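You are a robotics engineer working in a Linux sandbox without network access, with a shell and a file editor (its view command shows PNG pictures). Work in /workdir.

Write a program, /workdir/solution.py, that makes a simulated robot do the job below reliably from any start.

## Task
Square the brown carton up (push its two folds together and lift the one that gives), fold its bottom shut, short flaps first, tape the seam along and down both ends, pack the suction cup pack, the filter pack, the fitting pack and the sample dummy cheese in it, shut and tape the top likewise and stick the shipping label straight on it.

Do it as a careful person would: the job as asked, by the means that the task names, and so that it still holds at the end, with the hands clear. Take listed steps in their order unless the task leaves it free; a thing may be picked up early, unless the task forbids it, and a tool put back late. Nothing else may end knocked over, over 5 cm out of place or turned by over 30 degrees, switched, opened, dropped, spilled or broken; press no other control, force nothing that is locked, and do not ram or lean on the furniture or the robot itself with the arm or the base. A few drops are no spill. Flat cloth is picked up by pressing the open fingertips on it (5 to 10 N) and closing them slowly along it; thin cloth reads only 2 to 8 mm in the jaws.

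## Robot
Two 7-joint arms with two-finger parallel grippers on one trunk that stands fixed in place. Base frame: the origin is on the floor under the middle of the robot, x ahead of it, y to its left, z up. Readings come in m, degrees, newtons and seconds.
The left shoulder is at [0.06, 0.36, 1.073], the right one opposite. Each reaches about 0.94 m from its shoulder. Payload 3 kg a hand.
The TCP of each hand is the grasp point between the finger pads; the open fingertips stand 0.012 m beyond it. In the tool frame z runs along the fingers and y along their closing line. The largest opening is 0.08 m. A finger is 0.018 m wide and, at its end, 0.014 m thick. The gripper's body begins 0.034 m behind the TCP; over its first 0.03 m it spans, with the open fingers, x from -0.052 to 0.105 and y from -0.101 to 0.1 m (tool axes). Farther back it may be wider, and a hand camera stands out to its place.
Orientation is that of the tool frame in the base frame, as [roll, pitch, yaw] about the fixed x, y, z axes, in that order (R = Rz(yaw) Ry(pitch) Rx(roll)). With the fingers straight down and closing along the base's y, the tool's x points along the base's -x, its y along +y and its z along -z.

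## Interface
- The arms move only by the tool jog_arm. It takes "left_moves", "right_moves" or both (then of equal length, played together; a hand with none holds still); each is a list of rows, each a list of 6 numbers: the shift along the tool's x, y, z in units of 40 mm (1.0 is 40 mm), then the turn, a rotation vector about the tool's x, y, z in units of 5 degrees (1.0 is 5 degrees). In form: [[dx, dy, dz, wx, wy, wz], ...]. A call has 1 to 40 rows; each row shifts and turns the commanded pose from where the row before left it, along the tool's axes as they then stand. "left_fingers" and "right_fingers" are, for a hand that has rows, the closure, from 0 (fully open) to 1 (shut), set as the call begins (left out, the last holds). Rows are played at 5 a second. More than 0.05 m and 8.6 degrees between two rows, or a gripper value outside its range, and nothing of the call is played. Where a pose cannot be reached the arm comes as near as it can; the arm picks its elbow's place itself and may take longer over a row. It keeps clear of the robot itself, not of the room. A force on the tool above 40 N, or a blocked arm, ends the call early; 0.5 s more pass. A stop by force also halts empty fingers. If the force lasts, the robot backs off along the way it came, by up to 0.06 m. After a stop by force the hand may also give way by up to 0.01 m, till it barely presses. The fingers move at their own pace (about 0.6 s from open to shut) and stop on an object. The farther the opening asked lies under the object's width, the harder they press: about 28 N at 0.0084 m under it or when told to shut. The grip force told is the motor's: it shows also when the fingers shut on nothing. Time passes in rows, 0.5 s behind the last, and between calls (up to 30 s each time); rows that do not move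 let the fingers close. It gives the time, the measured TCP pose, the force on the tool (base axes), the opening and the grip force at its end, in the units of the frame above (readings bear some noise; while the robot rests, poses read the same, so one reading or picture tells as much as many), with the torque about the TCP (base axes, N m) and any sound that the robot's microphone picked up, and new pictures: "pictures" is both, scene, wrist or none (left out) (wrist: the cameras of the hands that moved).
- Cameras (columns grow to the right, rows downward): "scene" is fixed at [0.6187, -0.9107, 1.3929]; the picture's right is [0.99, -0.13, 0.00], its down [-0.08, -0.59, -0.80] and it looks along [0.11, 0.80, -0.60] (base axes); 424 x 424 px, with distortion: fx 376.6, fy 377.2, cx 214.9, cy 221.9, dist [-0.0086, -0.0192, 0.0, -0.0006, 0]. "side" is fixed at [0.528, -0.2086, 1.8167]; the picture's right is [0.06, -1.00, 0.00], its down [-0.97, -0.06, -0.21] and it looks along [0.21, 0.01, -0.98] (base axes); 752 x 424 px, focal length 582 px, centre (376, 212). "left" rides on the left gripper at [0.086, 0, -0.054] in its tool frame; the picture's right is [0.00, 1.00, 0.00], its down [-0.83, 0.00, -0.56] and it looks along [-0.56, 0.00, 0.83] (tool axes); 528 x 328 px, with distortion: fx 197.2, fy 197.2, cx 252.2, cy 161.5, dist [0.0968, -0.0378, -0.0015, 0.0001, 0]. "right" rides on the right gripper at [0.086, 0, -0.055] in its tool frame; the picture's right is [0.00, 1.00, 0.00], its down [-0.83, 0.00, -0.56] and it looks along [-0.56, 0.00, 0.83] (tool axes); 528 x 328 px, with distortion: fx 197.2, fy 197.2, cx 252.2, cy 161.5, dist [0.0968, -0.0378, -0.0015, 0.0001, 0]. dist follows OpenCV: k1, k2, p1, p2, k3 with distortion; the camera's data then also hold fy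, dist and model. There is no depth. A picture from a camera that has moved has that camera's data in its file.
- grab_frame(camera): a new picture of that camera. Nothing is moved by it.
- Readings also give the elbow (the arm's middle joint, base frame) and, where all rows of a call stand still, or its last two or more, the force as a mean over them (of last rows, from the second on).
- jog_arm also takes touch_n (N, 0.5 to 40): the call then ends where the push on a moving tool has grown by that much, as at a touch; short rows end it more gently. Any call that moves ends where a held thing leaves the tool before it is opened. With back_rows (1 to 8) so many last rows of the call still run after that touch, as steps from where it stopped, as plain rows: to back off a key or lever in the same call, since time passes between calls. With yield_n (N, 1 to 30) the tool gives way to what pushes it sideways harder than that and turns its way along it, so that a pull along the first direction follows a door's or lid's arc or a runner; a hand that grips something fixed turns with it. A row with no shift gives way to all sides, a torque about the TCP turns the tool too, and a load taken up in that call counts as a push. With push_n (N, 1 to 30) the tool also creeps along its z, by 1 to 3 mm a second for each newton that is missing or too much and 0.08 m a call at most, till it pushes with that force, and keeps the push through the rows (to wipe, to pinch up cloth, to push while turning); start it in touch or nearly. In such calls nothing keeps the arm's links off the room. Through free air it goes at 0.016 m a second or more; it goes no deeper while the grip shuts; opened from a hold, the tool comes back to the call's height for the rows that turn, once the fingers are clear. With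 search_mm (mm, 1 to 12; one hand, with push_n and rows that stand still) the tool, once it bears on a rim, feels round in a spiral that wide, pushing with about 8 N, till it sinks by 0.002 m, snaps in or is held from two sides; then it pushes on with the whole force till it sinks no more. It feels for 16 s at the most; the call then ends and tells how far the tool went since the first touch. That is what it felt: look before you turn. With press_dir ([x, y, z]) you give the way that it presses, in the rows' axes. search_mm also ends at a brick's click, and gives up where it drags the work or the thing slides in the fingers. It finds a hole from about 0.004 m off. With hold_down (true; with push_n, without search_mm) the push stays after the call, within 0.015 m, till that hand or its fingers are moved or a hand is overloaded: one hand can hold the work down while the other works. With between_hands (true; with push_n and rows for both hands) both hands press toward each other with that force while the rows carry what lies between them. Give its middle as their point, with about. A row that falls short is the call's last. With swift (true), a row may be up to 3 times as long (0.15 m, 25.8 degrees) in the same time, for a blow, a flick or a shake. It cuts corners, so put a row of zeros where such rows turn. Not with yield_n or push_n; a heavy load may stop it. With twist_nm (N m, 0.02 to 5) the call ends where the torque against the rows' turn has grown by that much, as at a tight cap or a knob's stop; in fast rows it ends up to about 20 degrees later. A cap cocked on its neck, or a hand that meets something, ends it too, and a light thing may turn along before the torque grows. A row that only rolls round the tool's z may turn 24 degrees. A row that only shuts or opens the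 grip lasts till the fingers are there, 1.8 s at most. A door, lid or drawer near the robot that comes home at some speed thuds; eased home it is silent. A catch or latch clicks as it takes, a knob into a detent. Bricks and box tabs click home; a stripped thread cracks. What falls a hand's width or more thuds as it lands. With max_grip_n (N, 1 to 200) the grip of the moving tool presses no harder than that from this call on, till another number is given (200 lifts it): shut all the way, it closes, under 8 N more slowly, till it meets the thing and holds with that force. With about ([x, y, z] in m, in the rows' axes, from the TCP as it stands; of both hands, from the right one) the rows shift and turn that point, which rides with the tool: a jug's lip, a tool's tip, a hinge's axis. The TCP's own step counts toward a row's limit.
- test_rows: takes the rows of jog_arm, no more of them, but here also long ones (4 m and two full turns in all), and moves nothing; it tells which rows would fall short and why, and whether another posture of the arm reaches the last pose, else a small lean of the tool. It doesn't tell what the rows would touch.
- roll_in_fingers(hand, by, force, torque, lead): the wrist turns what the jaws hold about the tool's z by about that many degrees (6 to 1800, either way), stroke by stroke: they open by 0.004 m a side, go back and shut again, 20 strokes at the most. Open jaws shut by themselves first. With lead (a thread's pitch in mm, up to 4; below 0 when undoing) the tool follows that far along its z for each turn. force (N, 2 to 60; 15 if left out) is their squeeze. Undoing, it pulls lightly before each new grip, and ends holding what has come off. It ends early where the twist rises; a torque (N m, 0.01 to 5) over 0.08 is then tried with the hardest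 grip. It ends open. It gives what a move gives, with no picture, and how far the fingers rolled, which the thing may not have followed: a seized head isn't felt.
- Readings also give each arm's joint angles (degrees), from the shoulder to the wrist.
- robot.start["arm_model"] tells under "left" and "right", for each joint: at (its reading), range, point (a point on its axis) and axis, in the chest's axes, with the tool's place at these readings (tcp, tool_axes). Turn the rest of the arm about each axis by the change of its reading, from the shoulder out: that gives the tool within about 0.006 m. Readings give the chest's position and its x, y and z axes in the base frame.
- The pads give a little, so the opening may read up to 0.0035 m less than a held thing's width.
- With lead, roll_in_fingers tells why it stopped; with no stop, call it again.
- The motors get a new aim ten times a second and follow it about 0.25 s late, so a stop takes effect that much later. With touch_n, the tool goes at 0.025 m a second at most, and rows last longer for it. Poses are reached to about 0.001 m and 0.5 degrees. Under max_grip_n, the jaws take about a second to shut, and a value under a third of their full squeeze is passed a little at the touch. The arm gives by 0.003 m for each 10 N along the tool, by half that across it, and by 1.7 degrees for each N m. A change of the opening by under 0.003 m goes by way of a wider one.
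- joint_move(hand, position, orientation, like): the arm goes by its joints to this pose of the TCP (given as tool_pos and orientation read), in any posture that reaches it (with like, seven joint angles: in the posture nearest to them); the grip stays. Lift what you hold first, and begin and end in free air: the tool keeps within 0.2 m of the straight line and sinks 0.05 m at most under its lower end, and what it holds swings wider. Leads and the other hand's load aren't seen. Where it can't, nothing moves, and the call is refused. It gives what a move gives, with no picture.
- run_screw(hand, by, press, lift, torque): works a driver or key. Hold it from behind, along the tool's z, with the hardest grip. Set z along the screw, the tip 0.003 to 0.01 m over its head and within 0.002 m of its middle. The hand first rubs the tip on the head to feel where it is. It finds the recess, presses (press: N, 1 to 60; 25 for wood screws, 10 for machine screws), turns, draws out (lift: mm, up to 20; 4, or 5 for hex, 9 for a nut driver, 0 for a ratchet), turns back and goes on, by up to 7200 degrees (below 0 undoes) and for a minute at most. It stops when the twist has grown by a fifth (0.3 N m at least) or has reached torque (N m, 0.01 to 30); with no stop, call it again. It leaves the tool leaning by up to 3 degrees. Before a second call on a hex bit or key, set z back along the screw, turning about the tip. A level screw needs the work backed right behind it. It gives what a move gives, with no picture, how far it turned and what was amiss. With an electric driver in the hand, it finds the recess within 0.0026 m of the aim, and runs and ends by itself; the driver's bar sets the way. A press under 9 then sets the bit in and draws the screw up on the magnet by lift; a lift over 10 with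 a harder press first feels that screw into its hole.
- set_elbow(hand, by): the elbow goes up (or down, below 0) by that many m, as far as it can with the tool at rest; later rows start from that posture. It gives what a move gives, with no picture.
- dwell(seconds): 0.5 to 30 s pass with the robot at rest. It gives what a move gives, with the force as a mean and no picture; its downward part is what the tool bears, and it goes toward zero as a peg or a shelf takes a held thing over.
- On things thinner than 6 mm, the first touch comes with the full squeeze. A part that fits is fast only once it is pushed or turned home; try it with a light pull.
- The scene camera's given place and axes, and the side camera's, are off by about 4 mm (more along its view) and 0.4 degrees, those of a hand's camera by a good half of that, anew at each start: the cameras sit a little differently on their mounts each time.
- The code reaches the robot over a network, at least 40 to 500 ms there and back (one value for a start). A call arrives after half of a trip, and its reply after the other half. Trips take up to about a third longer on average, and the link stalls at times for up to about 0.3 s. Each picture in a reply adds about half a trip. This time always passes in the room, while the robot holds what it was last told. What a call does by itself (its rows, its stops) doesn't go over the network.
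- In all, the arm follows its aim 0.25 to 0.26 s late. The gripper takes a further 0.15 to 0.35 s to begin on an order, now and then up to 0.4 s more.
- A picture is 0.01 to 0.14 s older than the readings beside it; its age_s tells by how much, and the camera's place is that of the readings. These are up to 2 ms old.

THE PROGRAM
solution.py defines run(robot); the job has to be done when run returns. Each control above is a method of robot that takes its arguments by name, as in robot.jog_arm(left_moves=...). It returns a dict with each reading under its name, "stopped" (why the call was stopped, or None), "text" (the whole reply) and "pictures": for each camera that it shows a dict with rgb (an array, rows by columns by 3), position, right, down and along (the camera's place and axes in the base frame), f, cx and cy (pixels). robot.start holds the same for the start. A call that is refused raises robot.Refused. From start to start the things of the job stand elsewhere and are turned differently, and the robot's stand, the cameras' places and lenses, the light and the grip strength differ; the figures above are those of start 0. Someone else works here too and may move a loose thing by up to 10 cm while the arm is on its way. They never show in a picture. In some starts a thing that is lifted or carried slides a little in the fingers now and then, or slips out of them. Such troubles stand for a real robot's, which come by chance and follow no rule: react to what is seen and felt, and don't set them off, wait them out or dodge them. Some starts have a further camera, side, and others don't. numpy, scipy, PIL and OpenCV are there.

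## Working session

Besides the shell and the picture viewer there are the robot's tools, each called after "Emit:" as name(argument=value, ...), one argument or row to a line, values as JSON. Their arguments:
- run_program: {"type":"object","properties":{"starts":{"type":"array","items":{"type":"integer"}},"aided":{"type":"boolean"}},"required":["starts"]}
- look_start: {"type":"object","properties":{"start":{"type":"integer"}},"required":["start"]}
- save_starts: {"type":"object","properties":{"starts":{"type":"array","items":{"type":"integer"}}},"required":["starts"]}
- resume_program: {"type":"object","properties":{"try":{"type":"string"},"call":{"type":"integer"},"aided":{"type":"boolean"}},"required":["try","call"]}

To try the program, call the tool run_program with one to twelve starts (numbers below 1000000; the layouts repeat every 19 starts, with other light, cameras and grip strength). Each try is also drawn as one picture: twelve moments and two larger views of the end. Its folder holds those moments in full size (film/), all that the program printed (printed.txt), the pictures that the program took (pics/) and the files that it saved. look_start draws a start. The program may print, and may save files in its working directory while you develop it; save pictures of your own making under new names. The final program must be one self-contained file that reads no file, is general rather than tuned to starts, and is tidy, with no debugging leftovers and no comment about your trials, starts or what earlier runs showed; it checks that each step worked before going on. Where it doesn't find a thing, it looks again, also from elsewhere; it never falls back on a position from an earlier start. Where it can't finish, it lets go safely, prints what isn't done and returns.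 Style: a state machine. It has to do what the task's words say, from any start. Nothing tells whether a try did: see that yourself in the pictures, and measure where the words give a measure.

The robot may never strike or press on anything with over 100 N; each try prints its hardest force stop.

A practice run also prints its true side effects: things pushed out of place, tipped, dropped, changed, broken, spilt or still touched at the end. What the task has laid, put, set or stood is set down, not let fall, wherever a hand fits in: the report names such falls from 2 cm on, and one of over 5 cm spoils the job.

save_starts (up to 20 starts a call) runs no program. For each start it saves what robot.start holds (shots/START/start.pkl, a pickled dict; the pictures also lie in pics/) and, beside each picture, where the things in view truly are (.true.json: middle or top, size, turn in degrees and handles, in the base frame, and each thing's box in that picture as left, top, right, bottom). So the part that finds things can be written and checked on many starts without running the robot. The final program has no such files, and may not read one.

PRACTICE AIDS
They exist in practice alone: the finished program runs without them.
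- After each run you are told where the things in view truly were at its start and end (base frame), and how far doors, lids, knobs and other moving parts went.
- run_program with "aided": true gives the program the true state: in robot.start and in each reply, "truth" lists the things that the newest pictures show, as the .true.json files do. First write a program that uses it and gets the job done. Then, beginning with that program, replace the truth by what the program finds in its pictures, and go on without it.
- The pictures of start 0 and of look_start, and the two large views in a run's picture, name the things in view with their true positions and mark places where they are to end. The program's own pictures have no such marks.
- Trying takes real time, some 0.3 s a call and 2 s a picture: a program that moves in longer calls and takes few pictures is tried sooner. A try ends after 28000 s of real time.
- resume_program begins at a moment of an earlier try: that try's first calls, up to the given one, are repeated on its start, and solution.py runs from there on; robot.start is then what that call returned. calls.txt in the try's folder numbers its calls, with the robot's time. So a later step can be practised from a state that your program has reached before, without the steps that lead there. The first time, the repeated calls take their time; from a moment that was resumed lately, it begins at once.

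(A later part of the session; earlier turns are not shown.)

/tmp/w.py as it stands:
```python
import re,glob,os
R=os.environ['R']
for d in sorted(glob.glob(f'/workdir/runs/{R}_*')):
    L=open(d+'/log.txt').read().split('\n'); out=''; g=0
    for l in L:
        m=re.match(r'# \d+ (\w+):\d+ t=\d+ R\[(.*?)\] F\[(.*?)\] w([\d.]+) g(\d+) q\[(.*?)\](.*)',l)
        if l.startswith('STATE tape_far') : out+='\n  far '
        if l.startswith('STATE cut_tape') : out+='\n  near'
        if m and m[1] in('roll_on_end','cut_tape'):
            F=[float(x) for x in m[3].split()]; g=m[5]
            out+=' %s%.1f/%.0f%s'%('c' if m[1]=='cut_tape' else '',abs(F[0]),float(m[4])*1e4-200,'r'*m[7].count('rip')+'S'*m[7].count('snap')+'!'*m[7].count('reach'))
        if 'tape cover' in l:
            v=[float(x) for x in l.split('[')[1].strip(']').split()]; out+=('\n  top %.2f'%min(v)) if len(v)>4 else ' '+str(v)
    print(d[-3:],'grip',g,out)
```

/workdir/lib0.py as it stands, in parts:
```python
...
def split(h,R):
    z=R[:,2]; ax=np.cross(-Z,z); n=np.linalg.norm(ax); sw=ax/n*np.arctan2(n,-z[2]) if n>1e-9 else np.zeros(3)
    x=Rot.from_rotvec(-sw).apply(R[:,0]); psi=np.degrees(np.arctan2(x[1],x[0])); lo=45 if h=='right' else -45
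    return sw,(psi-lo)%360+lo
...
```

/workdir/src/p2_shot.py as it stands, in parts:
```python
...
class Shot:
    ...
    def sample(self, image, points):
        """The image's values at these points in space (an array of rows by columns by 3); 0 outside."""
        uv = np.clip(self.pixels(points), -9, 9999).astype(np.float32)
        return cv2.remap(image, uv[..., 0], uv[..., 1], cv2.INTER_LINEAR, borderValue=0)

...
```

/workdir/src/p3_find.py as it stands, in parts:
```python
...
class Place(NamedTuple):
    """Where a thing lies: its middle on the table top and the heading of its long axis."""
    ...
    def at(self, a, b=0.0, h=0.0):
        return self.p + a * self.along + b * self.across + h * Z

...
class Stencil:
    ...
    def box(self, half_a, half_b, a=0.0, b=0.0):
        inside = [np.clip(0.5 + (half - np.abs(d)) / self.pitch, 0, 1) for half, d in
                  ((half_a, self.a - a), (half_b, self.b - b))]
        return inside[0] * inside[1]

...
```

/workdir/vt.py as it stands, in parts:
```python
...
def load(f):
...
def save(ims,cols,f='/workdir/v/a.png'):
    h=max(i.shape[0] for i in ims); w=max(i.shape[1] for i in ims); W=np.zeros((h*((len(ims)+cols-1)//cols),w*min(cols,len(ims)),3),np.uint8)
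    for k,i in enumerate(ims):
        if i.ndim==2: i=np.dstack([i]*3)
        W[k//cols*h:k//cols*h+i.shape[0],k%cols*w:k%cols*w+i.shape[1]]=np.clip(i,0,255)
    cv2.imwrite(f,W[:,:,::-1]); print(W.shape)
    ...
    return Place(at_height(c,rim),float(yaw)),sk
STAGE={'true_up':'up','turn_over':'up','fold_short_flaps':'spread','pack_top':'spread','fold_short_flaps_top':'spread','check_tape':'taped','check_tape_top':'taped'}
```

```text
truly, at the start (base frame, m): brown carton middle [0.715, -0.205, 0.742], turned -90.0 degrees; suction cup pack middle [0.605, 0.125, 0.758], turned -86.0 degrees; brown carton inside top [0.673, -0.205, 0.818], turned -90.0 degrees; filter pack middle [0.592, -0.041, 0.76], turned 154.0 degrees; fitting pack middle [0.694, 0.083, 0.754], turned -85.0 degrees; sample dummy cheese middle [0.772, -0.041, 0.758], turned 162.0 degrees; shipping label middle [0.87, 0.065, 0.815], turned -90.0 degrees; brown carton back bottom flap middle [0.629, -0.355, 0.751], turned to 0.0 degrees (shut 90.0, open 0.0); brown carton front bottom flap middle [0.629, -0.205, 0.742], turned to 0.0 degrees (shut 90.0, open 0.0); brown carton right bottom flap middle [0.632, -0.385, 0.744], turned to -0.0 degrees (shut 90.0, open 0.0); brown carton left bottom flap middle [0.632, -0.175, 0.748], turned to 0.0 degrees (shut 90.0, open 0.0); brown carton back wall middle [0.715, -0.355, 0.751], turned to 178.0 degrees (shut 90.0, open 0.0); brown carton right wall middle [0.715, -0.386, 0.744], turned to 2.0 degrees (shut 90.0, open 0.0); brown carton left wall middle [0.715, -0.175, 0.748], turned to 2.0 degrees (shut 90.0, open 0.0); brown carton back top flap middle [0.801, -0.355, 0.751], turned to 0.0 degrees (shut 90.0, open 0.0); brown carton right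 top flap middle [0.797, -0.385, 0.744], turned to -0.0 degrees (shut 90.0, open 0.0)
truly, at the end (base frame, m): brown carton middle [0.699, -0.283, 0.79], turned -180.0 degrees; suction cup pack middle [0.748, -0.204, 0.765], turned -180.0 degrees; brown carton inside top [0.698, -0.207, 0.748], turned -180.0 degrees; filter pack middle [0.662, -0.206, 0.767], turned 0.0 degrees; fitting pack middle [0.653, -0.207, 0.801], turned 0.0 degrees; sample dummy cheese middle [0.733, -0.207, 0.801], turned 128.0 degrees; shipping label middle [0.692, -0.234, 0.84], turned -89.0 degrees; blue tape gun middle [0.738, -0.637, 0.769], turned 10.0 degrees; label feeder middle [0.896, 0.065, 0.777], turned -90.0 degrees; brown carton back top flap middle [0.695, -0.168, 0.838], turned to 90.0 degrees (shut 90.0, open 0.0); brown carton back wall middle [0.694, -0.13, 0.79], turned to 91.2 degrees (shut 90.0, open 0.0); brown carton front top flap middle [0.698, -0.245, 0.838], turned to 90.1 degrees (shut 90.0, open 0.0)
truly, parts that move: brown carton back bottom flap turns from 90 (shut) to 0 (open) degrees: 0 at the start, -105.8 to 90.3 on the way, 90 at the end; brown carton front bottom flap turns from 90 (shut) to 0 (open) degrees: 0 at the start, -110.8 to 90.3 on the way, 90 at the end; brown carton right bottom flap turns from 90 (shut) to 0 (open) degrees: -0 at the start, -2.3 to 108.1 on the way, 89.7 at the end; brown carton left bottom flap turns from 90 (shut) to 0 (open) degrees: 0 at the start, -5.6 to 109.7 on the way, 89.7 at the end; brown carton back wall turns from 90 (shut) to 0 (open) degrees: 178 at the start, 46.7 to 178 on the way, 91.2 at the end; brown carton right wall turns from 90 (shut) to 0 (open) degrees: 2 at the start, 2 to 133.3 on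 the way, 88.8 at the end; brown carton left wall turns from 90 (shut) to 0 (open) degrees: 2 at the start, 2 to 133.3 on the way, 88.8 at the end; brown carton back top flap turns from 90 (shut) to 0 (open) degrees: 0 at the start, -109.9 to 90.3 on the way, 90 at the end
The job is done.

start 95: the program ran to its end; ended at 1001 s after 376 calls; force stops 0; side effects: none; picture: runs/055_start95/film.png
truly, at the start (base frame, m): brown carton middle [0.667, -0.21, 0.742], turned -76.0 degrees; suction cup pack middle [0.607, 0.105, 0.758], turned -22.0 degrees; brown carton inside top [0.627, -0.22, 0.818], turned -76.0 degrees; filter pack middle [0.691, 0.004, 0.76], turned 52.0 degrees; fitting pack middle [0.772, 0.056, 0.754], turned 77.0 degrees; sample dummy cheese middle [0.779, 0.196, 0.758], turned -177.0 degrees; shipping label middle [0.872, 0.017, 0.815], turned -88.0 degrees; brown carton left bottom flap middle [0.58, -0.201, 0.748], turned to 0.0 degrees (shut 90.0, open 0.0); brown carton front bottom flap middle [0.584, -0.231, 0.742], turned to 0.0 degrees (shut 90.0, open 0.0); brown carton back bottom flap middle [0.62, -0.376, 0.751], turned to 0.0 degrees (shut 90.0, open 0.0); brown carton left wall middle [0.66, -0.181, 0.748], turned to 2.0 degrees (shut 90.0, open 0.0); brown carton back wall middle [0.704, -0.355, 0.751], turned to 178.0 degrees (shut 90.0, open 0.0); brown carton left top flap middle [0.74, -0.161, 0.748], turned to 0.0 degrees (shut 90.0, open 0.0); brown carton front top flap middle [0.751, -0.189, 0.742], turned to 0.0 degrees (shut 90.0, open 0.0); brown carton back top flap middle [0.788, -0.334, 0.751], turned to 0.0 degrees (shut 90.0, open 0.0); label feeder middle [0.898, 0.017, 0.777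], turned -88.0 degrees
truly, at the end (base frame, m): brown carton middle [0.696, -0.283, 0.79], turned 180.0 degrees; suction cup pack middle [0.745, -0.207, 0.765], turned 179.0 degrees; brown carton inside top [0.696, -0.207, 0.748], turned 180.0 degrees; filter pack middle [0.657, -0.204, 0.767], turned -180.0 degrees; fitting pack middle [0.655, -0.204, 0.801], turned 180.0 degrees; sample dummy cheese middle [0.732, -0.204, 0.801], turned 147.0 degrees; shipping label middle [0.691, -0.236, 0.84], turned -90.0 degrees; blue tape gun middle [0.722, -0.539, 0.769], turned 1.0 degrees; label feeder middle [0.899, 0.017, 0.777], turned -88.0 degrees; brown carton back top flap middle [0.693, -0.168, 0.838], turned to 90.0 degrees (shut 90.0, open 0.0); brown carton back wall middle [0.693, -0.13, 0.79], turned to 91.2 degrees (shut 90.0, open 0.0); brown carton front top flap middle [0.696, -0.245, 0.838], turned to 90.1 degrees (shut 90.0, open 0.0)
truly, parts that move: brown carton left bottom flap turns from 90 (shut) to 0 (open) degrees: 0 at the start, -4.9 to 107.6 on the way, 89.7 at the end; brown carton front bottom flap turns from 90 (shut) to 0 (open) degrees: 0 at the start, -107.2 to 90.3 on the way, 90 at the end; brown carton back bottom flap turns from 90 (shut) to 0 (open) degrees: 0 at the start, -109.6 to 90.3 on the way, 90 at the end; brown carton left wall turns from 90 (shut) to 0 (open) degrees: 2 at the start, 2 to 134.9 on the way, 88.8 at the end; brown carton back wall turns from 90 (shut) to 0 (open) degrees: 178 at the start, 45.1 to 178 on the way, 91.2 at the end; brown carton left top flap turns from 90 (shut) to 0 (open) degrees: 0 at the start, 0 to 95.7 on the way, 89.8 at the end; brown carton front top flap turns from 90 (shut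) to 0 (open) degrees: 0 at the start, -109.5 to 90.3 on the way, 90.1 at the end; brown carton back top flap turns from 90 (shut) to 0 (open) degrees: 0 at the start, -108.6 to 90.3 on the way, 90 at the end
The job is done.

start 96: the program ran to its end; ended at 1061 s after 422 calls; force stops 0; side effects: none; picture: runs/055_start96/film.png
truly, at the start (base frame, m): brown carton middle [0.696, -0.245, 0.742], turned -85.0 degrees; suction cup pack middle [0.585, -0.003, 0.758], turned -155.0 degrees; brown carton inside top [0.654, -0.249, 0.818], turned -85.0 degrees; filter pack middle [0.667, 0.215, 0.76], turned -136.0 degrees; fitting pack middle [0.721, 0.115, 0.754], turned -179.0 degrees; sample dummy cheese middle [0.691, -0.071, 0.758], turned -44.0 degrees; shipping label middle [0.898, 0.049, 0.815], turned -59.0 degrees; brown carton back bottom flap middle [0.625, -0.402, 0.751], turned to 0.0 degrees (shut 90.0, open 0.0); brown carton front bottom flap middle [0.61, -0.253, 0.742], turned to 0.0 degrees (shut 90.0, open 0.0); brown carton left bottom flap middle [0.611, -0.223, 0.748], turned to 0.0 degrees (shut 90.0, open 0.0); brown carton right bottom flap middle [0.631, -0.432, 0.744], turned to -0.0 degrees (shut 90.0, open 0.0); brown carton back wall middle [0.711, -0.394, 0.751], turned to 178.0 degrees (shut 90.0, open 0.0); brown carton left wall middle [0.693, -0.215, 0.748], turned to 2.0 degrees (shut 90.0, open 0.0); brown carton back top flap middle [0.797, -0.386, 0.751], turned to 0.0 degrees (shut 90.0, open 0.0); brown carton left top flap middle [0.776, -0.207, 0.748], turned to 0.0 degrees (shut 90.0, open 0.0); brown carton front top flap middle [0.782, -0.237, 0.742], turned to 0.0 degrees (shut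 90.0, open 0.0)
truly, at the end (base frame, m): brown carton middle [0.694, -0.287, 0.79], turned -180.0 degrees; suction cup pack middle [0.741, -0.21, 0.765], turned 180.0 degrees; brown carton inside top [0.694, -0.21, 0.748], turned -180.0 degrees; filter pack middle [0.652, -0.209, 0.767], turned 1.0 degrees; fitting pack middle [0.65, -0.211, 0.801], turned -180.0 degrees; sample dummy cheese middle [0.73, -0.208, 0.801], turned 11.0 degrees; shipping label middle [0.687, -0.239, 0.84], turned -89.0 degrees; blue tape gun middle [0.817, -0.661, 0.769], turned -13.0 degrees; label feeder middle [0.921, 0.062, 0.777], turned -58.0 degrees; brown carton front top flap middle [0.694, -0.248, 0.838], turned to 90.1 degrees (shut 90.0, open 0.0); brown carton back top flap middle [0.69, -0.171, 0.838], turned to 90.0 degrees (shut 90.0, open 0.0); brown carton back wall middle [0.689, -0.133, 0.79], turned to 91.8 degrees (shut 90.0, open 0.0)
truly, parts that move: brown carton back bottom flap turns from 90 (shut) to 0 (open) degrees: 0 at the start, -107.9 to 90.3 on the way, 90 at the end; brown carton front bottom flap turns from 90 (shut) to 0 (open) degrees: 0 at the start, -109.1 to 90.3 on the way, 90 at the end; brown carton left bottom flap turns from 90 (shut) to 0 (open) degrees: 0 at the start, -5.6 to 108 on the way, 89.7 at the end; brown carton right bottom flap turns from 90 (shut) to 0 (open) degrees: -0 at the start, -1 to 111 on the way, 89.7 at the end; brown carton back wall turns from 90 (shut) to 0 (open) degrees: 178 at the start, 45 to 178 on the way, 91.8 at the end; brown carton left wall turns from 90 (shut) to 0 (open) degrees: 2 at the start, 2 to 135 on the way, 88.2 at the end; brown carton back top flap turns from 90 (shut) to 0 (open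) degrees: 0 at the start, -107.5 to 90.3 on the way, 90 at the end; brown carton left top flap turns from 90 (shut) to 0 (open) degrees: 0 at the start, 0 to 97.2 on the way, 89.8 at the end
spread_flaps: a hand met something on its way in
pack: stopped in row 7 (right hand): the held thing left the tool; the commanded pose is now the measured one
The job is done.

start 97: the program ran to its end; ended at 991 s after 397 calls; force stops 0; side effects: none; picture: runs/055_start97/film.png
truly, at the start (base frame, m): brown carton middle [0.665, -0.135, 0.742], turned -91.0 degrees; suction cup pack middle [0.629, 0.198, 0.758], turned 148.0 degrees; brown carton inside top [0.623, -0.134, 0.818], turned -91.0 degrees; filter pack middle [0.646, 0.057, 0.76], turned 95.0 degrees; fitting pack middle [0.74, 0.186, 0.754], turned 160.0 degrees; sample dummy cheese middle [0.776, 0.021, 0.758], turned -95.0 degrees; shipping label middle [0.87, 0.115, 0.815], turned -90.0 degrees; brown carton back bottom flap middle [0.576, -0.283, 0.751], turned to 0.0 degrees (shut 90.0, open 0.0); brown carton front bottom flap middle [0.579, -0.133, 0.742], turned to 0.0 degrees (shut 90.0, open 0.0); brown carton left bottom flap middle [0.584, -0.103, 0.748], turned to 0.0 degrees (shut 90.0, open 0.0); brown carton right bottom flap middle [0.58, -0.313, 0.744], turned to -0.0 degrees (shut 90.0, open 0.0); brown carton back wall middle [0.663, -0.285, 0.751], turned to 178.0 degrees (shut 90.0, open 0.0); brown carton left wall middle [0.666, -0.105, 0.748], turned to 2.0 degrees (shut 90.0, open 0.0); label feeder middle [0.896, 0.115, 0.777], turned -90.0 degrees; brown carton right wall middle [0.662, -0.315, 0.744], turned to 2.0 degrees (shut 90.0, open 0.0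); brown carton back top flap middle [0.749, -0.286, 0.751], turned to 0.0 degrees (shut 90.0, open 0.0)
truly, at the end (base frame, m): brown carton middle [0.691, -0.288, 0.79], turned -179.0 degrees; suction cup pack middle [0.732, -0.209, 0.765], turned 2.0 degrees; brown carton inside top [0.689, -0.211, 0.748], turned -179.0 degrees; filter pack middle [0.647, -0.207, 0.767], turned -178.0 degrees; fitting pack middle [0.645, -0.211, 0.801], turned -178.0 degrees; sample dummy cheese middle [0.725, -0.21, 0.801], turned -131.0 degrees; shipping label middle [0.687, -0.24, 0.84], turned -89.0 degrees; blue tape gun middle [0.734, -0.595, 0.769], turned 21.0 degrees; label feeder middle [0.896, 0.115, 0.777], turned -90.0 degrees; brown carton front top flap middle [0.69, -0.25, 0.838], turned to 90.1 degrees (shut 90.0, open 0.0); brown carton back top flap middle [0.685, -0.173, 0.838], turned to 90.0 degrees (shut 90.0, open 0.0); brown carton back wall middle [0.684, -0.135, 0.79], turned to 91.5 degrees (shut 90.0, open 0.0)
truly, parts that move: brown carton back bottom flap turns from 90 (shut) to 0 (open) degrees: 0 at the start, -110.1 to 90.3 on the way, 90 at the end; brown carton front bottom flap turns from 90 (shut) to 0 (open) degrees: 0 at the start, -109.1 to 90.3 on the way, 90 at the end; brown carton left bottom flap turns from 90 (shut) to 0 (open) degrees: 0 at the start, -6.1 to 109.4 on the way, 89.7 at the end; brown carton right bottom flap turns from 90 (shut) to 0 (open) degrees: -0 at the start, -0.8 to 110.8 on the way, 89.7 at the end; brown carton back wall turns from 90 (shut) to 0 (open) degrees: 178 at the start, 45 to 178 on the way, 91.5 at the end; brown carton left wall turns from 90 (shut) to 0 (open) degrees: 2 at the start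, 2 to 135 on the way, 88.5 at the end; brown carton right wall turns from 90 (shut) to 0 (open) degrees: 2 at the start, 2 to 135 on the way, 88.5 at the end; brown carton back top flap turns from 90 (shut) to 0 (open) degrees: 0 at the start, -106.4 to 90.3 on the way, 90 at the end
aim_gun: stopped in row 7 (right hand): the held thing left the tool; the commanded pose is now the measured one
pack: the right hand's jaws read 0.000 m instead of 0.046 m
return_gun: stopped in row 1 (right hand): the held thing left the tool; the commanded pose is now the measured one
The job is done.

start 98: the program ran to its end; ended at 1052 s after 387 calls; force stops 0; side effects: none; picture: runs/055_start98/film.png
truly, at the start (base frame, m): brown carton middle [0.727, -0.324, 0.742], turned -89.0 degrees; suction cup pack middle [0.686, 0.18, 0.758], turned -13.0 degrees; brown carton inside top [0.685, -0.324, 0.818], turned -89.0 degrees; filter pack middle [0.685, -0.067, 0.76], turned 39.0 degrees; fitting pack middle [0.615, 0.025, 0.754], turned 11.0 degrees; sample dummy cheese middle [0.865, -0.163, 0.758], turned 12.0 degrees; shipping label middle [0.866, 0.069, 0.815], turned -90.0 degrees; brown carton left bottom flap middle [0.644, -0.295, 0.748], turned to 0.0 degrees (shut 90.0, open 0.0); brown carton front bottom flap middle [0.64, -0.325, 0.742], turned to 0.0 degrees (shut 90.0, open 0.0); brown carton back bottom flap middle [0.642, -0.475, 0.751], turned to 0.0 degrees (shut 90.0, open 0.0); brown carton left wall middle [0.726, -0.294, 0.748], turned to 2.0 degrees (shut 90.0, open 0.0); label feeder middle [0.892, 0.069, 0.777], turned -90.0 degrees; brown carton right bottom flap middle [0.646, -0.505, 0.744], turned to -0.0 degrees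 (shut 90.0, open 0.0); brown carton back wall middle [0.728, -0.474, 0.751], turned to 178.0 degrees (shut 90.0, open 0.0); brown carton right wall middle [0.729, -0.504, 0.744], turned to 2.0 degrees (shut 90.0, open 0.0)
truly, at the end (base frame, m): brown carton middle [0.697, -0.287, 0.79], turned -180.0 degrees; suction cup pack middle [0.743, -0.209, 0.765], turned -180.0 degrees; brown carton inside top [0.697, -0.211, 0.748], turned -180.0 degrees; filter pack middle [0.657, -0.211, 0.767], turned 180.0 degrees; fitting pack middle [0.65, -0.211, 0.801], turned 180.0 degrees; sample dummy cheese middle [0.733, -0.211, 0.801], turned -10.0 degrees; shipping label middle [0.689, -0.239, 0.84], turned -91.0 degrees; blue tape gun middle [0.762, -0.668, 0.769], turned 22.0 degrees; label feeder middle [0.893, 0.069, 0.777], turned -89.0 degrees; brown carton back top flap middle [0.691, -0.172, 0.838], turned to 90.0 degrees (shut 90.0, open 0.0); brown carton back wall middle [0.691, -0.134, 0.79], turned to 92.1 degrees (shut 90.0, open 0.0); brown carton front top flap middle [0.697, -0.249, 0.838], turned to 90.1 degrees (shut 90.0, open 0.0)
truly, parts that move: brown carton left bottom flap turns from 90 (shut) to 0 (open) degrees: 0 at the start, -5.7 to 109.7 on the way, 89.7 at the end; brown carton front bottom flap turns from 90 (shut) to 0 (open) degrees: 0 at the start, -109.4 to 90.3 on the way, 90 at the end; brown carton back bottom flap turns from 90 (shut) to 0 (open) degrees: 0 at the start, -107 to 90.3 on the way, 90 at the end; brown carton left wall turns from 90 (shut) to 0 (open) degrees: 2 at the start, 2 to 134 on the way, 87.9 at the end; brown carton right bottom flap turns from 90 (shut) to 0 (open) degrees: -0 at the start, -1.1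 to 110.5 on the way, 89.7 at the end; brown carton back wall turns from 90 (shut) to 0 (open) degrees: 178 at the start, 46 to 178 on the way, 92.1 at the end; brown carton right wall turns from 90 (shut) to 0 (open) degrees: 2 at the start, 2 to 134 on the way, 87.9 at the end; brown carton back top flap turns from 90 (shut) to 0 (open) degrees: 0 at the start, -107.3 to 90.3 on the way, 90 at the end
aim_gun: stopped in row 8 (right hand): the held thing left the tool; the commanded pose is now the measured one
The job is done.

start 99: the program ran to its end; ended at 1110 s after 404 calls; force stops 0; side effects: none; picture: runs/055_start99/film.png
truly, at the start (base frame, m): brown carton middle [0.765, -0.155, 0.742], turned -90.0 degrees; suction cup pack middle [0.804, 0.127, 0.758], turned -67.0 degrees; brown carton inside top [0.723, -0.155, 0.818], turned -90.0 degrees; filter pack middle [0.618, 0.145, 0.76], turned 139.0 degrees; fitting pack middle [0.732, 0.249, 0.754], turned -126.0 degrees; sample dummy cheese middle [0.737, 0.01, 0.758], turned -75.0 degrees; shipping label middle [0.92, 0.115, 0.815], turned -90.0 degrees; brown carton back bottom flap middle [0.679, -0.305, 0.751], turned to 0.0 degrees (shut 90.0, open 0.0); brown carton front bottom flap middle [0.679, -0.155, 0.742], turned to 0.0 degrees (shut 90.0, open 0.0); brown carton right bottom flap middle [0.683, -0.335, 0.744], turned to -0.0 degrees (shut 90.0, open 0.0); brown carton left bottom flap middle [0.683, -0.125, 0.748], turned to 0.0 degrees (shut 90.0, open 0.0); brown carton back wall middle [0.765, -0.305, 0.751], turned to 178.0 degrees (shut 90.0, open 0.0); brown carton right wall middle [0.765, -0.335, 0.744], turned to 2.0 degrees (shut 90.0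, open 0.0); brown carton left wall middle [0.765, -0.125, 0.748], turned to 2.0 degrees (shut 90.0, open 0.0); label feeder middle [0.946, 0.115, 0.777], turned -90.0 degrees; brown carton back top flap middle [0.851, -0.305, 0.751], turned to 0.0 degrees (shut 90.0, open 0.0)
truly, at the end (base frame, m): brown carton middle [0.696, -0.284, 0.79], turned -180.0 degrees; suction cup pack middle [0.742, -0.205, 0.765], turned -180.0 degrees; brown carton inside top [0.695, -0.207, 0.748], turned -180.0 degrees; filter pack middle [0.656, -0.205, 0.767], turned -179.0 degrees; fitting pack middle [0.653, -0.205, 0.801], turned 0.0 degrees; sample dummy cheese middle [0.732, -0.207, 0.801], turned -21.0 degrees; shipping label middle [0.688, -0.235, 0.84], turned -90.0 degrees; blue tape gun middle [0.795, -0.585, 0.769], turned 10.0 degrees; label feeder middle [0.946, 0.115, 0.777], turned -90.0 degrees; brown carton back top flap middle [0.691, -0.168, 0.838], turned to 90.0 degrees (shut 90.0, open 0.0); brown carton back wall middle [0.691, -0.13, 0.79], turned to 91.7 degrees (shut 90.0, open 0.0); brown carton front top flap middle [0.696, -0.246, 0.838], turned to 90.1 degrees (shut 90.0, open 0.0)
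truly, parts that move: brown carton back bottom flap turns from 90 (shut) to 0 (open) degrees: 0 at the start, -107.1 to 90.3 on the way, 90 at the end; brown carton front bottom flap turns from 90 (shut) to 0 (open) degrees: 0 at the start, -110.3 to 90.3 on the way, 90 at the end; brown carton right bottom flap turns from 90 (shut) to 0 (open) degrees: -0 at the start, -2.3 to 111.2 on the way, 89.7 at the end; brown carton left bottom flap turns from 90 (shut) to 0 (open) degrees: 0 at the start, -4.8 to 109.3 on the way, 89.7 at the end; brown carton back wall turns from 90 (shut) to 0 (open) degrees: 178 at the start, 45 to 178 on the way, 91.7 at the end; brown carton right wall turns from 90 (shut) to 0 (open) degrees: 2 at the start, 2 to 135 on the way, 88.3 at the end; brown carton left wall turns from 90 (shut) to 0 (open) degrees: 2 at the start, 2 to 135 on the way, 88.3 at the end; brown carton back top flap turns from 90 (shut) to 0 (open) degrees: 0 at the start, -109.6 to 90.3 on the way, 90 at the end
pack: stopped in row 10 (right hand): the held thing left the tool; the commanded pose is now the measured one
pack: stopped in row 7 (left hand): the held thing left the tool; the commanded pose is now the measured one
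The job is done.

start 100: the program ran to its end; ended at 1005 s after 414 calls; force stops 2, the hardest at 40 N; side effects: none; picture: runs/055_start100/film.png
truly, at the start (base frame, m): brown carton middle [0.792, -0.293, 0.742], turned -117.0 degrees; suction cup pack middle [0.705, -0.095, 0.758], turned 110.0 degrees; brown carton inside top [0.754, -0.274, 0.818], turned -117.0 degrees; filter pack middle [0.836, -0.098, 0.76], turned -46.0 degrees; fitting pack middle [0.708, 0.104, 0.754], turned 67.0 degrees; sample dummy cheese middle [0.659, 0.009, 0.758], turned -37.0 degrees; shipping label middle [0.825, 0.05, 0.815], turned -64.0 degrees; brown carton back bottom flap middle [0.648, -0.389, 0.751], turned to 0.0 degrees (shut 90.0, open 0.0); brown carton front bottom flap middle [0.715, -0.255, 0.742], turned to 0.0 degrees (shut 90.0, open 0.0); brown carton left bottom flap middle [0.732, -0.229, 0.748], turned to 0.0 degrees (shut 90.0, open 0.0); brown carton back wall middle [0.725, -0.427, 0.751], turned to 178.0 degrees (shut 90.0, open 0.0)
truly, at the end (base frame, m): brown carton middle [0.698, -0.286, 0.79], turned 180.0 degrees; suction cup pack middle [0.744, -0.207, 0.765], turned 0.0 degrees; brown carton inside top [0.698, -0.209, 0.748], turned 180.0 degrees; filter pack middle [0.657, -0.207, 0.767], turned 179.0 degrees; fitting pack middle [0.654, -0.207, 0.801], turned -180.0 degrees; sample dummy cheese middle [0.736, -0.207, 0.801], turned 16.0 degrees; shipping label middle [0.692, -0.238, 0.84], turned -90.0 degrees; label feeder middle [0.849, 0.061, 0.777], turned -64.0 degrees; blue tape gun middle [0.835, -0.7, 0.769], turned -2.0 degrees; brown carton back top flap middle [0.693, -0.17, 0.838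], turned to 90.0 degrees (shut 90.0, open 0.0); brown carton back wall middle [0.693, -0.132, 0.79], turned to 92.1 degrees (shut 90.0, open 0.0); brown carton front top flap middle [0.698, -0.248, 0.838], turned to 90.1 degrees (shut 90.0, open 0.0)
truly, parts that move: brown carton back bottom flap turns from 90 (shut) to 0 (open) degrees: 0 at the start, -107.6 to 90.3 on the way, 90 at the end; brown carton front bottom flap turns from 90 (shut) to 0 (open) degrees: 0 at the start, -109.4 to 90.3 on the way, 90 at the end; brown carton left bottom flap turns from 90 (shut) to 0 (open) degrees: 0 at the start, -5.6 to 107.9 on the way, 89.7 at the end; brown carton back wall turns from 90 (shut) to 0 (open) degrees: 178 at the start, 45.6 to 178 on the way, 92.1 at the end; brown carton back top flap turns from 90 (shut) to 0 (open) degrees: 0 at the start, -108.4 to 90.3 on the way, 90 at the end; brown carton left wall turns from 90 (shut) to 0 (open) degrees: 2 at the start, 2 to 134.4 on the way, 87.9 at the end; brown carton left top flap turns from 90 (shut) to 0 (open) degrees: 0 at the start, 0 to 96.8 on the way, 89.8 at the end; brown carton front top flap turns from 90 (shut) to 0 (open) degrees: 0 at the start, -109.6 to 90.3 on the way, 90.1 at the end
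clear_room: stopped in row 3 (left hand): the force on the tool passed its limit at 40 N (the readings are from after the stop); the commanded pose is now the measured one
clear_room: stopped in row 7 (left hand): the force on the tool passed its limit at 40 N (the readings are from after the stop); the commanded pose is now the measured one
The job is done.

start 101: the program ran to its end; ended at 942 s after 392 calls; force stops 0; side effects: none; picture: runs/055_start101/film.png
truly, at the start (base frame, m): brown carton middle [0.665, -0.257, 0.742], turned -95.0 degrees; suction cup pack middle [0.634, -0.067, 0.758], turned 103.0 degrees; brown carton inside top [0.623, -0.253, 0.818], turned -95.0 degrees; filter pack middle [0.664, 0.062, 0.76], turned -31.0 degrees; fitting pack middle [0.847, 0.071, 0.754], turned 32.0 degrees; sample dummy cheese middle [0.689, 0.159, 0.758], turned 175.0 degrees; shipping label middle [0.824, -0.052, 0.815], turned -95.0 degrees; brown carton left bottom flap middle [0.586, -0.22, 0.748], turned to 0.0 degrees (shut 90.0, open 0.0); brown carton front bottom flap middle [0.579, -0.25, 0.742], turned to 0.0 degrees (shut 90.0, open 0.0); brown carton back bottom flap middle [0.567, -0.399, 0.751], turned to 0.0 degrees (shut 90.0, open 0.0); brown carton right bottom flap middle [0.568, -0.43, 0.744], turned to -0.0 degrees (shut 90.0, open 0.0); brown carton left wall middle [0.668, -0.227, 0.748], turned to 2.0 degrees (shut 90.0, open 0.0); brown carton back wall middle [0.653, -0.406, 0.751], turned to 178.0 degrees (shut 90.0, open 0.0); brown carton left top flap middle [0.75, -0.234, 0.748], turned to 0.0 degrees (shut 90.0, open 0.0); brown carton front top flap middle [0.751, -0.264, 0.742], turned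 to 0.0 degrees (shut 90.0, open 0.0); brown carton back top flap middle [0.739, -0.414, 0.751], turned to 0.0 degrees (shut 90.0, open 0.0)
truly, at the end (base frame, m): brown carton middle [0.679, -0.329, 0.79], turned -180.0 degrees; suction cup pack middle [0.724, -0.247, 0.765], turned -179.0 degrees; brown carton inside top [0.679, -0.252, 0.748], turned -180.0 degrees; filter pack middle [0.633, -0.251, 0.767], turned -180.0 degrees; fitting pack middle [0.637, -0.253, 0.801], turned -180.0 degrees; sample dummy cheese middle [0.713, -0.25, 0.801], turned 139.0 degrees; shipping label middle [0.673, -0.282, 0.84], turned -89.0 degrees; blue tape gun middle [0.799, -0.74, 0.769], turned 1.0 degrees; brown carton front top flap middle [0.679, -0.29, 0.838], turned to 90.1 degrees (shut 90.0, open 0.0); label feeder middle [0.85, -0.054, 0.777], turned -95.0 degrees
truly, parts that move: brown carton left bottom flap turns from 90 (shut) to 0 (open) degrees: 0 at the start, -4.6 to 108.3 on the way, 89.7 at the end; brown carton front bottom flap turns from 90 (shut) to 0 (open) degrees: 0 at the start, -110.8 to 90.3 on the way, 90 at the end; brown carton back bottom flap turns from 90 (shut) to 0 (open) degrees: 0 at the start, -107.8 to 90.3 on the way, 90 at the end; brown carton right bottom flap turns from 90 (shut) to 0 (open) degrees: -0 at the start, -1.5 to 111.2 on the way, 89.7 at the end; brown carton left wall turns from 90 (shut) to 0 (open) degrees: 2 at the start, 2 to 135 on the way, 87.5 at the end; brown carton back wall turns from 90 (shut) to 0 (open) degrees: 178 at the start, 45 to 178 on the way, 92.5 at the end; brown carton left top flap turns from 90 (shut) to 0 (open) degrees: 0 at the start, 0 to 97 on the way, 89.8 at the end; brown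 carton front top flap turns from 90 (shut) to 0 (open) degrees: 0 at the start, -112.4 to 90.3 on the way, 90.1 at the end
The job is done.

start 102: the program ran to its end; ended at 950 s after 375 calls; force stops 0; side effects: none; picture: runs/055_start102/film.png
truly, at the start (base frame, m): brown carton middle [0.704, -0.207, 0.742], turned -58.0 degrees; suction cup pack middle [0.599, 0.212, 0.758], turned 96.0 degrees; brown carton inside top [0.668, -0.229, 0.818], turned -58.0 degrees; filter pack middle [0.658, -0.037, 0.76], turned 18.0 degrees; fitting pack middle [0.664, 0.085, 0.754], turned -16.0 degrees; sample dummy cheese middle [0.765, 0.033, 0.758], turned 11.0 degrees; shipping label middle [0.894, 0.159, 0.815], turned -115.0 degrees; brown carton left bottom flap middle [0.618, -0.225, 0.748], turned to 0.0 degrees (shut 90.0, open 0.0); brown carton front bottom flap middle [0.631, -0.253, 0.742], turned to 0.0 degrees (shut 90.0, open 0.0); brown carton left wall middle [0.688, -0.181, 0.748], turned to 2.0 degrees (shut 90.0, open 0.0); brown carton back bottom flap middle [0.711, -0.379, 0.751], turned to 0.0 degrees (shut 90.0, open 0.0); brown carton back wall middle [0.784, -0.333, 0.751], turned to 178.0 degrees (shut 90.0, open 0.0); brown carton left top flap middle [0.757, -0.137, 0.748], turned to 0.0 degrees (shut 90.0, open 0.0); brown carton front top flap middle [0.777, -0.16, 0.742], turned to 0.0 degrees (shut 90.0, open 0.0); brown carton back top flap middle [0.857, -0.287, 0.751], turned to 0.0 degrees (shut 90.0, open 0.0); blue tape gun middle [0.761, -0.588, 0.769], turned 0.0 degrees
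truly, at the end (base frame, m): brown carton middle [0.693, -0.287, 0.79], turned 179.0 degrees; suction cup pack middle [0.74, -0.207, 0.765], turned -1.0 degrees; brown carton inside top [0.695, -0.21, 0.748], turned 179.0 degrees; filter pack middle [0.653, -0.206, 0.767], turned 178.0 degrees; fitting pack middle [0.649, -0.207, 0.801], turned -2.0 degrees; sample dummy cheese middle [0.728, -0.209, 0.801], turned 63.0 degrees; shipping label middle [0.686, -0.239, 0.84], turned -92.0 degrees; blue tape gun middle [0.762, -0.59, 0.769], turned 0.0 degrees; label feeder middle [0.917, 0.148, 0.777], turned -114.0 degrees; brown carton back top flap middle [0.689, -0.171, 0.838], turned to 90.0 degrees (shut 90.0, open 0.0); brown carton back wall middle [0.69, -0.133, 0.79], turned to 92.5 degrees (shut 90.0, open 0.0); brown carton front top flap middle [0.694, -0.248, 0.838], turned to 90.1 degrees (shut 90.0, open 0.0)
truly, parts that move: brown carton left bottom flap turns from 90 (shut) to 0 (open) degrees: 0 at the start, -5.3 to 106.6 on the way, 89.7 at the end; brown carton front bottom flap turns from 90 (shut) to 0 (open) degrees: 0 at the start, -110.5 to 90.3 on the way, 90 at the end; brown carton left wall turns from 90 (shut) to 0 (open) degrees: 2 at the start, 2 to 135 on the way, 87.5 at the end; brown carton back bottom flap turns from 90 (shut) to 0 (open) degrees: 0 at the start, -105.8 to 90.3 on the way, 90 at the end; brown carton back wall turns from 90 (shut) to 0 (open) degrees: 178 at the start, 45 to 178 on the way, 92.5 at the end; brown carton left top flap turns from 90 (shut) to 0 (open) degrees: 0 at the start, 0 to 94.8 on the way, 89.8 at the end; brown carton front top flap turns from 90 (shut) to 0 (open) degrees: 0 at the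 start, -110.7 to 90.3 on the way, 90.1 at the end; brown carton back top flap turns from 90 (shut) to 0 (open) degrees: 0 at the start, -107.5 to 90.3 on the way, 90 at the end
take_gun: stopped in row 12 (right hand): the held thing left the tool; the commanded pose is now the measured one
take_gun: stopped in row 14 (right hand): the held thing left the tool; the commanded pose is now the measured one
The job is done.
```

```bash
cd /workdir; cp -r src src_bak_0410; R=055 python3 - < /tmp/w.py | cut -c1-220; ls runs/055_start91 | grep -v -e shot_ -e state_; ls runs/055_start91/film
```

```text
100 grip 45 
  far  3.6/20 5.7/20 4.2/20r 5.6/21r 6.3/21 5.9/21r
  near c0.8/14 4.2/14r 5.1/14 6.1/14 6.2/14r 4.3/14 c2.1/14 c2.9/14 c1.4/14 c0.0/14 c2.4/14S c0.1/14
  top 0.60 [0.83, 0.79, 0.75] [0.65, 0.59, 0.69]
  far  3.7/19 5.8/19r 5.0/19r 4.4/19 7.0/20r 5.2/20
  near c0.2/21 4.1/21 5.6/21r 5.7/21 7.5/21 4.3/21r c2.7/21 c3.3/21 c3.0/21 c0.8/21S c0.1/21
  top 0.59 [0.82, 0.79, 0.74] [0.73, 0.67, 0.71]
101 grip 42 
  far  3.4/19r 4.5/19 5.7/17 7.0/17 6.0/17r 4.1/17r 5.6/17
  near c0.4/19 3.1/19 4.6/19r 5.3/19 5.8/22 4.5/22r c1.3/22 c2.2/22 c0.8/22 c0.8/22 c1.6/22S c0.1/18
  top 0.47 [0.93, 0.88, 0.88] [0.66, 0.79, 0.69]
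  far  3.1/21 4.8/21r 5.2/21 5.5/21 5.9/21r 4.7/21 5.6/19r 5.4/19
  near c0.2/19 5.0/19 6.2/19r 4.5/21 5.6/21 4.0/21r c1.7/21 c4.0/21 c2.4/21 c2.7/21S c0.1/21
  top 0.47 [0.94, 0.9, 0.86] [0.94, 0.9, 0.79]
102 grip 26 
  far  3.2/23 4.6/22 4.5/23 4.6/26 4.2/25r 4.0/29r 6.1/32r 4.7/30
  near c1.2/19 3.1/22r 4.2/24 4.8/26 5.6/28r 4.3/28 c1.7/28 c3.1/29 c0.2/29 c3.7/28S c0.2/28
  top 0.61 [0.8, 0.67, 0.64] [0.47, 0.5, 0.55]
  far  4.8/19r 4.6/21 3.0/23 5.5/25 4.9/24r 5.4/25 5.5/29r 4.5/31
  near c0.5/21 3.4/20 5.0/23r 3.9/23 5.7/26r 3.7/26 c2.8/26 c2.2/27 c2.1/27 c2.6/27S c0.1/27
  top 0.57 [0.84, 0.65, 0.56] [0.75, 0.69, 0.67]
t91 grip 22 
  far  3.2/21 4.0/20 3.9/24 4.8/26 3.5/29r 4.2/27r 3.8/33 4.4/37r
  near c0.2/21 2.4/21 2.9/28r 2.4/29 4.4/34 4.3/41r 3.8/45 c2.4/45 c3.2/40 c2.0/40S c0.3/41
  top 0.60 [0.84, 0.78, 0.76] [0.64, 0.64, 0.67]
  far  2.4/19 4.7/22 4.0/23 3.9/25r 3.8/27r 4.3/31 4.5/34r 3.4/36
  near c0.3/21 2.4/22 3.7/25 4.0/31 5.7/37 4.2/37r 4.6/40rS c1.5/41 c1.3/39 c0.8/39S c0.4/37
  top 0.60 [0.85, 0.74, 0.69] [0.81, 0.77, 0.69]
t92 grip 24 
  far  3.5/19 4.4/22r 3.2/23 4.9/23 4.9/25r 4.3/28 4.4/31r 5.1/33
  near c0.7/20 3.4/20r 3.8/23r 4.9/29 3.6/34r 4.9/35 c3.8/35 c1.3/31 c2.1/30S c0.7/27
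  top 0.63 [0.85, 0.74, 0.71] [0.65, 0.62, 0.71]
  far  3.3/22 3.1/22r 4.4/25 4.3/25 4.6/28r 3.2/30 3.9/33r 4.9/36
  near c0.6/24 3.1/25r 4.2/26 4.1/31 4.6/30r 6.4/34 c2.4/33 c1.4/37 c2.4/37S c0.3/30
  top 0.61 [0.88, 0.72, 0.63] [0.8, 0.68, 0.72]
t93 grip 22 
  far  2.9/21 4.5/21 6.4/21 5.7/21 4.8/21r 5.4/21 6.1/21r
  near c0.3/-200
  near c0.2/-200
  near c0.3/-200
  near c0.2/-200
  near c0.0/-200
t94 grip 43 
  far  3.5/19 4.7/19 5.2/20 5.1/20 5.1/20r 5.0/20r 6.1/20 6.0/20r
  near c0.5/18 4.3/18 6.5/18 3.3/19 7.4/20r 3.8/20 c2.7/20 c1.6/20 c1.8/21 c1.6/21S c0.1/21
  top 0.55 [0.82, 0.79, 0.75] [0.66, 0.61, 0.65]
  far  4.4/19r 4.9/19 5.5/18 4.3/18r 6.2/22 5.5/22r 6.3/22
  near c0.5/19 4.3/19r 4.8/19r 6.1/19 5.5/18 7.7/18r c2.5/18 c0.9/18 c1.0/18 c1.9/18S c0.5/18
  top 0.54 [0.83, 0.72, 0.64] [0.73, 0.66, 0.71]
t95 grip 23 
  far  3.1/20 4.7/22r 5.6/25 3.6/23 3.6/25r 3.5/31r 5.4/34
  near c0.9/19 3.2/21 3.8/25r 3.9/27 5.8/30r 4.4/32 c1.1/32 c2.1/32 c0.9/31S c0.7/31
  top 0.55 [0.87, 0.81, 0.8] [0.69, 0.76, 0.67]
  far  3.7/18 4.0/22r 3.9/21 4.1/27 4.9/31r 5.0/35 4.0/36r 5.4/34
  near c0.1/20 2.5/21 3.2/27 3.6/32 4.1/36 4.9/41r 6.4/43rS c2.8/42 c3.4/43rS c1.0/42S c0.6/42
  top 0.54 [0.94, 0.84, 0.76] [0.78, 0.72, 0.77]
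t96 grip 38 
  far  2.9/20 4.4/20 5.5/22 5.3/22r 5.2/19r 6.0/19 4.8/19r
  near c0.1/19 4.6/19r 4.2/19 6.8/20 4.3/20r 6.0/21 c3.4/21 c2.9/21 c1.0/21 c1.4/21 c0.3/21S c0.5/21
  top 0.54 [0.79, 0.75, 0.73] [0.56, 0.55, 0.63]
  far  3.9/17 5.0/17r 4.8/21 5.4/18 4.6/18r 6.5/19 5.8/19r 6.0/22
  near c0.3/16 4.5/16 5.3/16 6.8/21 2.5/21r 8.1/21 c3.5/21 c2.1/21 c1.9/21 c1.2/21S c0.3/21
  top 0.53 [0.83, 0.76, 0.69] [0.71, 0.72, 0.77]
t97 grip 24 
  far  3.5/19 3.8/19r 4.2/22 4.4/24 2.4/25r 4.8/31 4.7/28r 5.3/28
  near c1.2/22 2.7/21 3.3/26r 6.9/23 1.7/24 4.7/29r c2.2/29 c1.6/29 c0.7/29 c0.9/29S c0.8/29
  top 0.54 [0.83, 0.79, 0.77] [0.6, 0.62, 0.67]
  far  3.8/20 3.7/22r 3.7/24 3.6/26 4.4/30r 5.2/32 4.8/30r 4.2/30
  near c0.3/19 3.4/20 4.0/23 4.1/32 5.3/33r 7.1/36rS c1.8/36rS c3.0/32 c2.9/32S c0.3/36
  top 0.54 [0.84, 0.79, 0.71] [0.74, 0.68, 0.68]
t98 grip 43 
  far  3.7/18 5.6/18 5.1/18r 5.5/18r 5.4/20 5.2/20r
  near c0.0/20 3.7/20r 5.2/20r 5.6/20 7.3/20r 2.5/20 c2.0/20 c1.7/20 c2.8/20 c1.4/20 c1.8/20S c0.1/20
  top 0.48 [0.9, 0.86, 0.86] [0.64, 0.71, 0.69]
  far  3.2/22 6.0/22 5.0/22r 5.5/22 4.9/19r 5.7/19
  near c0.2/20 4.3/20 5.5/20r 6.7/20 2.5/20 8.9/22r c0.5/22 c2.5/22 c2.1/22 c1.8/22S c0.5/22
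  top 0.46 [0.9, 0.83, 0.78] [0.92, 0.86, 0.77]
t99 grip 28 
  far  2.8/21 3.8/20 4.9/19 5.1/24 4.6/25r 6.1/25r 4.7/24r 5.5/24
  near c0.3/18 3.8/20r 5.3/18r 4.4/24 4.8/24r 4.9/23 c2.1/23 c3.9/23 c1.3/23 c1.1/23S c0.5/23
  top 0.60 [0.83, 0.77, 0.76] [0.67, 0.65, 0.67]
  far  2.0/18 4.6/22r 4.9/21 4.5/22 4.7/24r 5.2/23 5.2/31r 4.9/31
  near c0.3/20 3.5/21r 5.4/19 5.4/21 4.6/22r 6.2/27 c2.0/27 c2.1/27 c1.5/27 c1.1/27S c0.8/27
  top 0.60 [0.82, 0.81, 0.75] [0.69, 0.66, 0.76]
calls.txt
film
film.png
log.txt
pics
printed.txt
solution.py
00_0s.png
01_45s.png
02_74s.png
03_140s.png
04_186s.png
05_266s.png
06_333s.png
07_468s.png
08_583s.png
09_803s.png
10_944s.png
11_1059s.png
```

View /workdir/runs/055_start91/film.png

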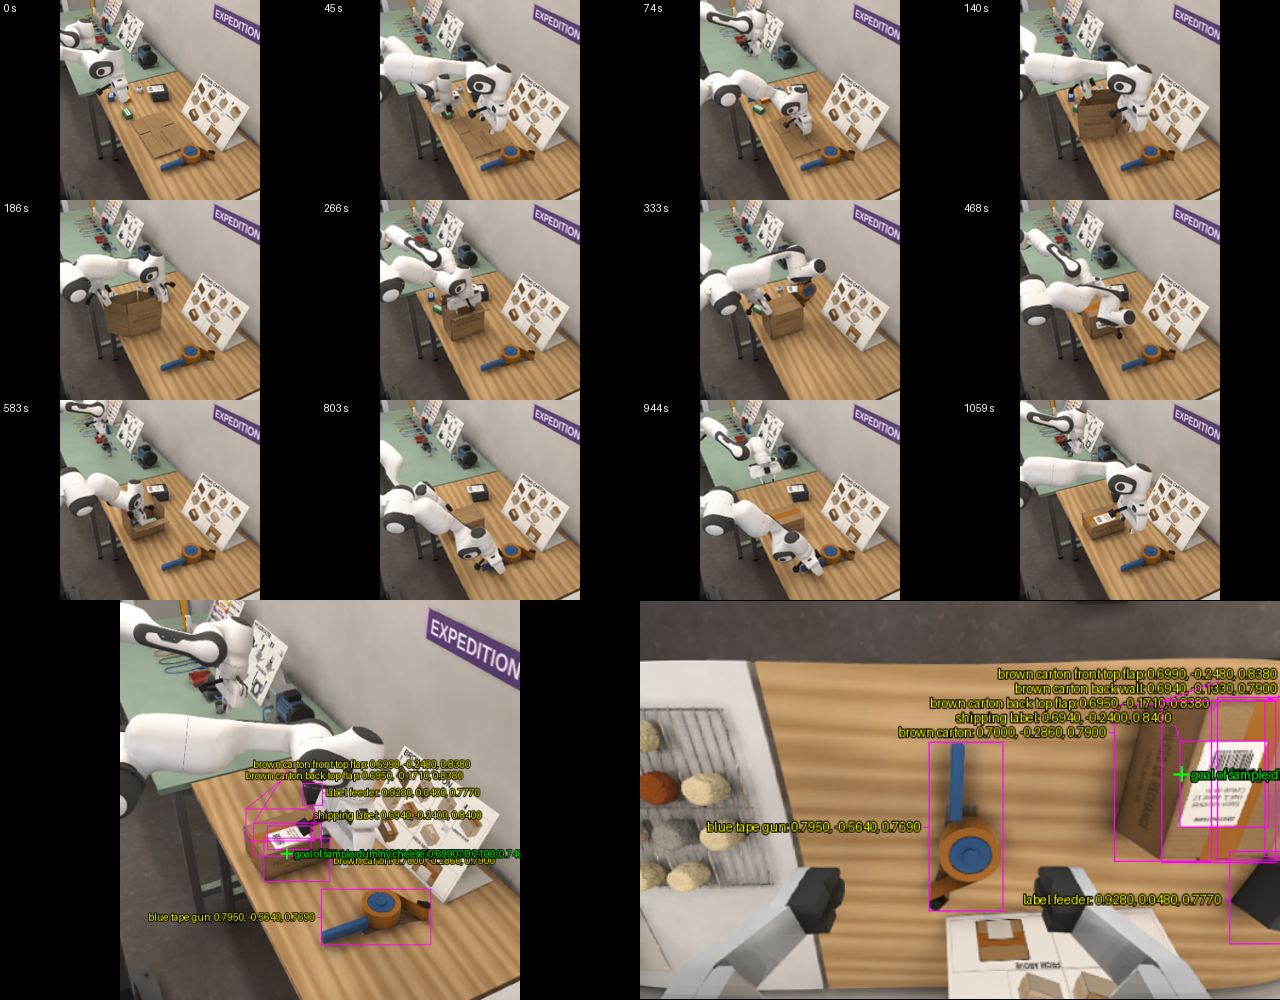

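```bash
cd /workdir && cat > /tmp/fin.py <<'EOF'
exec(open('/workdir/vt.py').read())
R=os.environ['R']; ims=[]
for d in sorted(glob.glob(f'/workdir/runs/{R}_start*'),key=lambda s:int(s.split('start')[1])):
    fs=sorted(glob.glob(d+'/shot_*.pkl')); meta=[(f,pickle.load(open(f,'rb'))) for f in fs]
    row=[]
    for st in ('check_tape','check_tape_top'):
        sh=[f for f,p in meta if p.get('extra',{}).get('state')==st][-3:]
        if len(sh)<3: row+= [np.zeros((100,300,3))]; continue
        part=[]
        S=load(sh[1]); box=Place(*S.extra['box'])
        S0=load(sh[0]); top=S0.sample(S0.colour,np.array([[box.at(a,b,.002) for a in np.arange(-.11,.11,.0015)] for b in np.arange(.075,-.075,-.0015)]))
        ends=[]
        for f,end in zip(sh[1:],(-1,1)):
            S=load(f); ends.append(S.sample(S.colour,np.array([[box.at(end*.108,b,-h) for h in np.arange(0,.1,.0015)[::end]] for b in np.arange(.075,-.075,-.0015)])))
        row.append(np.hstack([ends[0],top,ends[1],np.zeros((len(top),6,3))]))
    sh=[f for f,p in meta if p.get('extra',{}).get('state')=='check_label_top']
    if sh:
        S=load(sh[-1]); box=Place(*S.extra['box']); row.append(S.sample(S.colour,np.array([[box.at(a,b,.002) for a in np.arange(-.12,.12,.0015)] for b in np.arange(.075,-.075,-.0015)])))
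    h=max(r.shape[0] for r in row); im=np.ascontiguousarray(np.hstack([np.pad(r,((0,h-r.shape[0]),(0,0),(0,0))) for r in row]).clip(0,255).astype(np.uint8))
    cv2.putText(im,d.split('start')[1],(2,14),0,.5,(255,255,255),1); ims.append(np.pad(im,((0,4),(0,10),(0,0))))
save(ims,2)
EOF
rm -f v/a.png; R=055 python3 - < /tmp/fin.py
```

```text
(624, 1488, 3)
```

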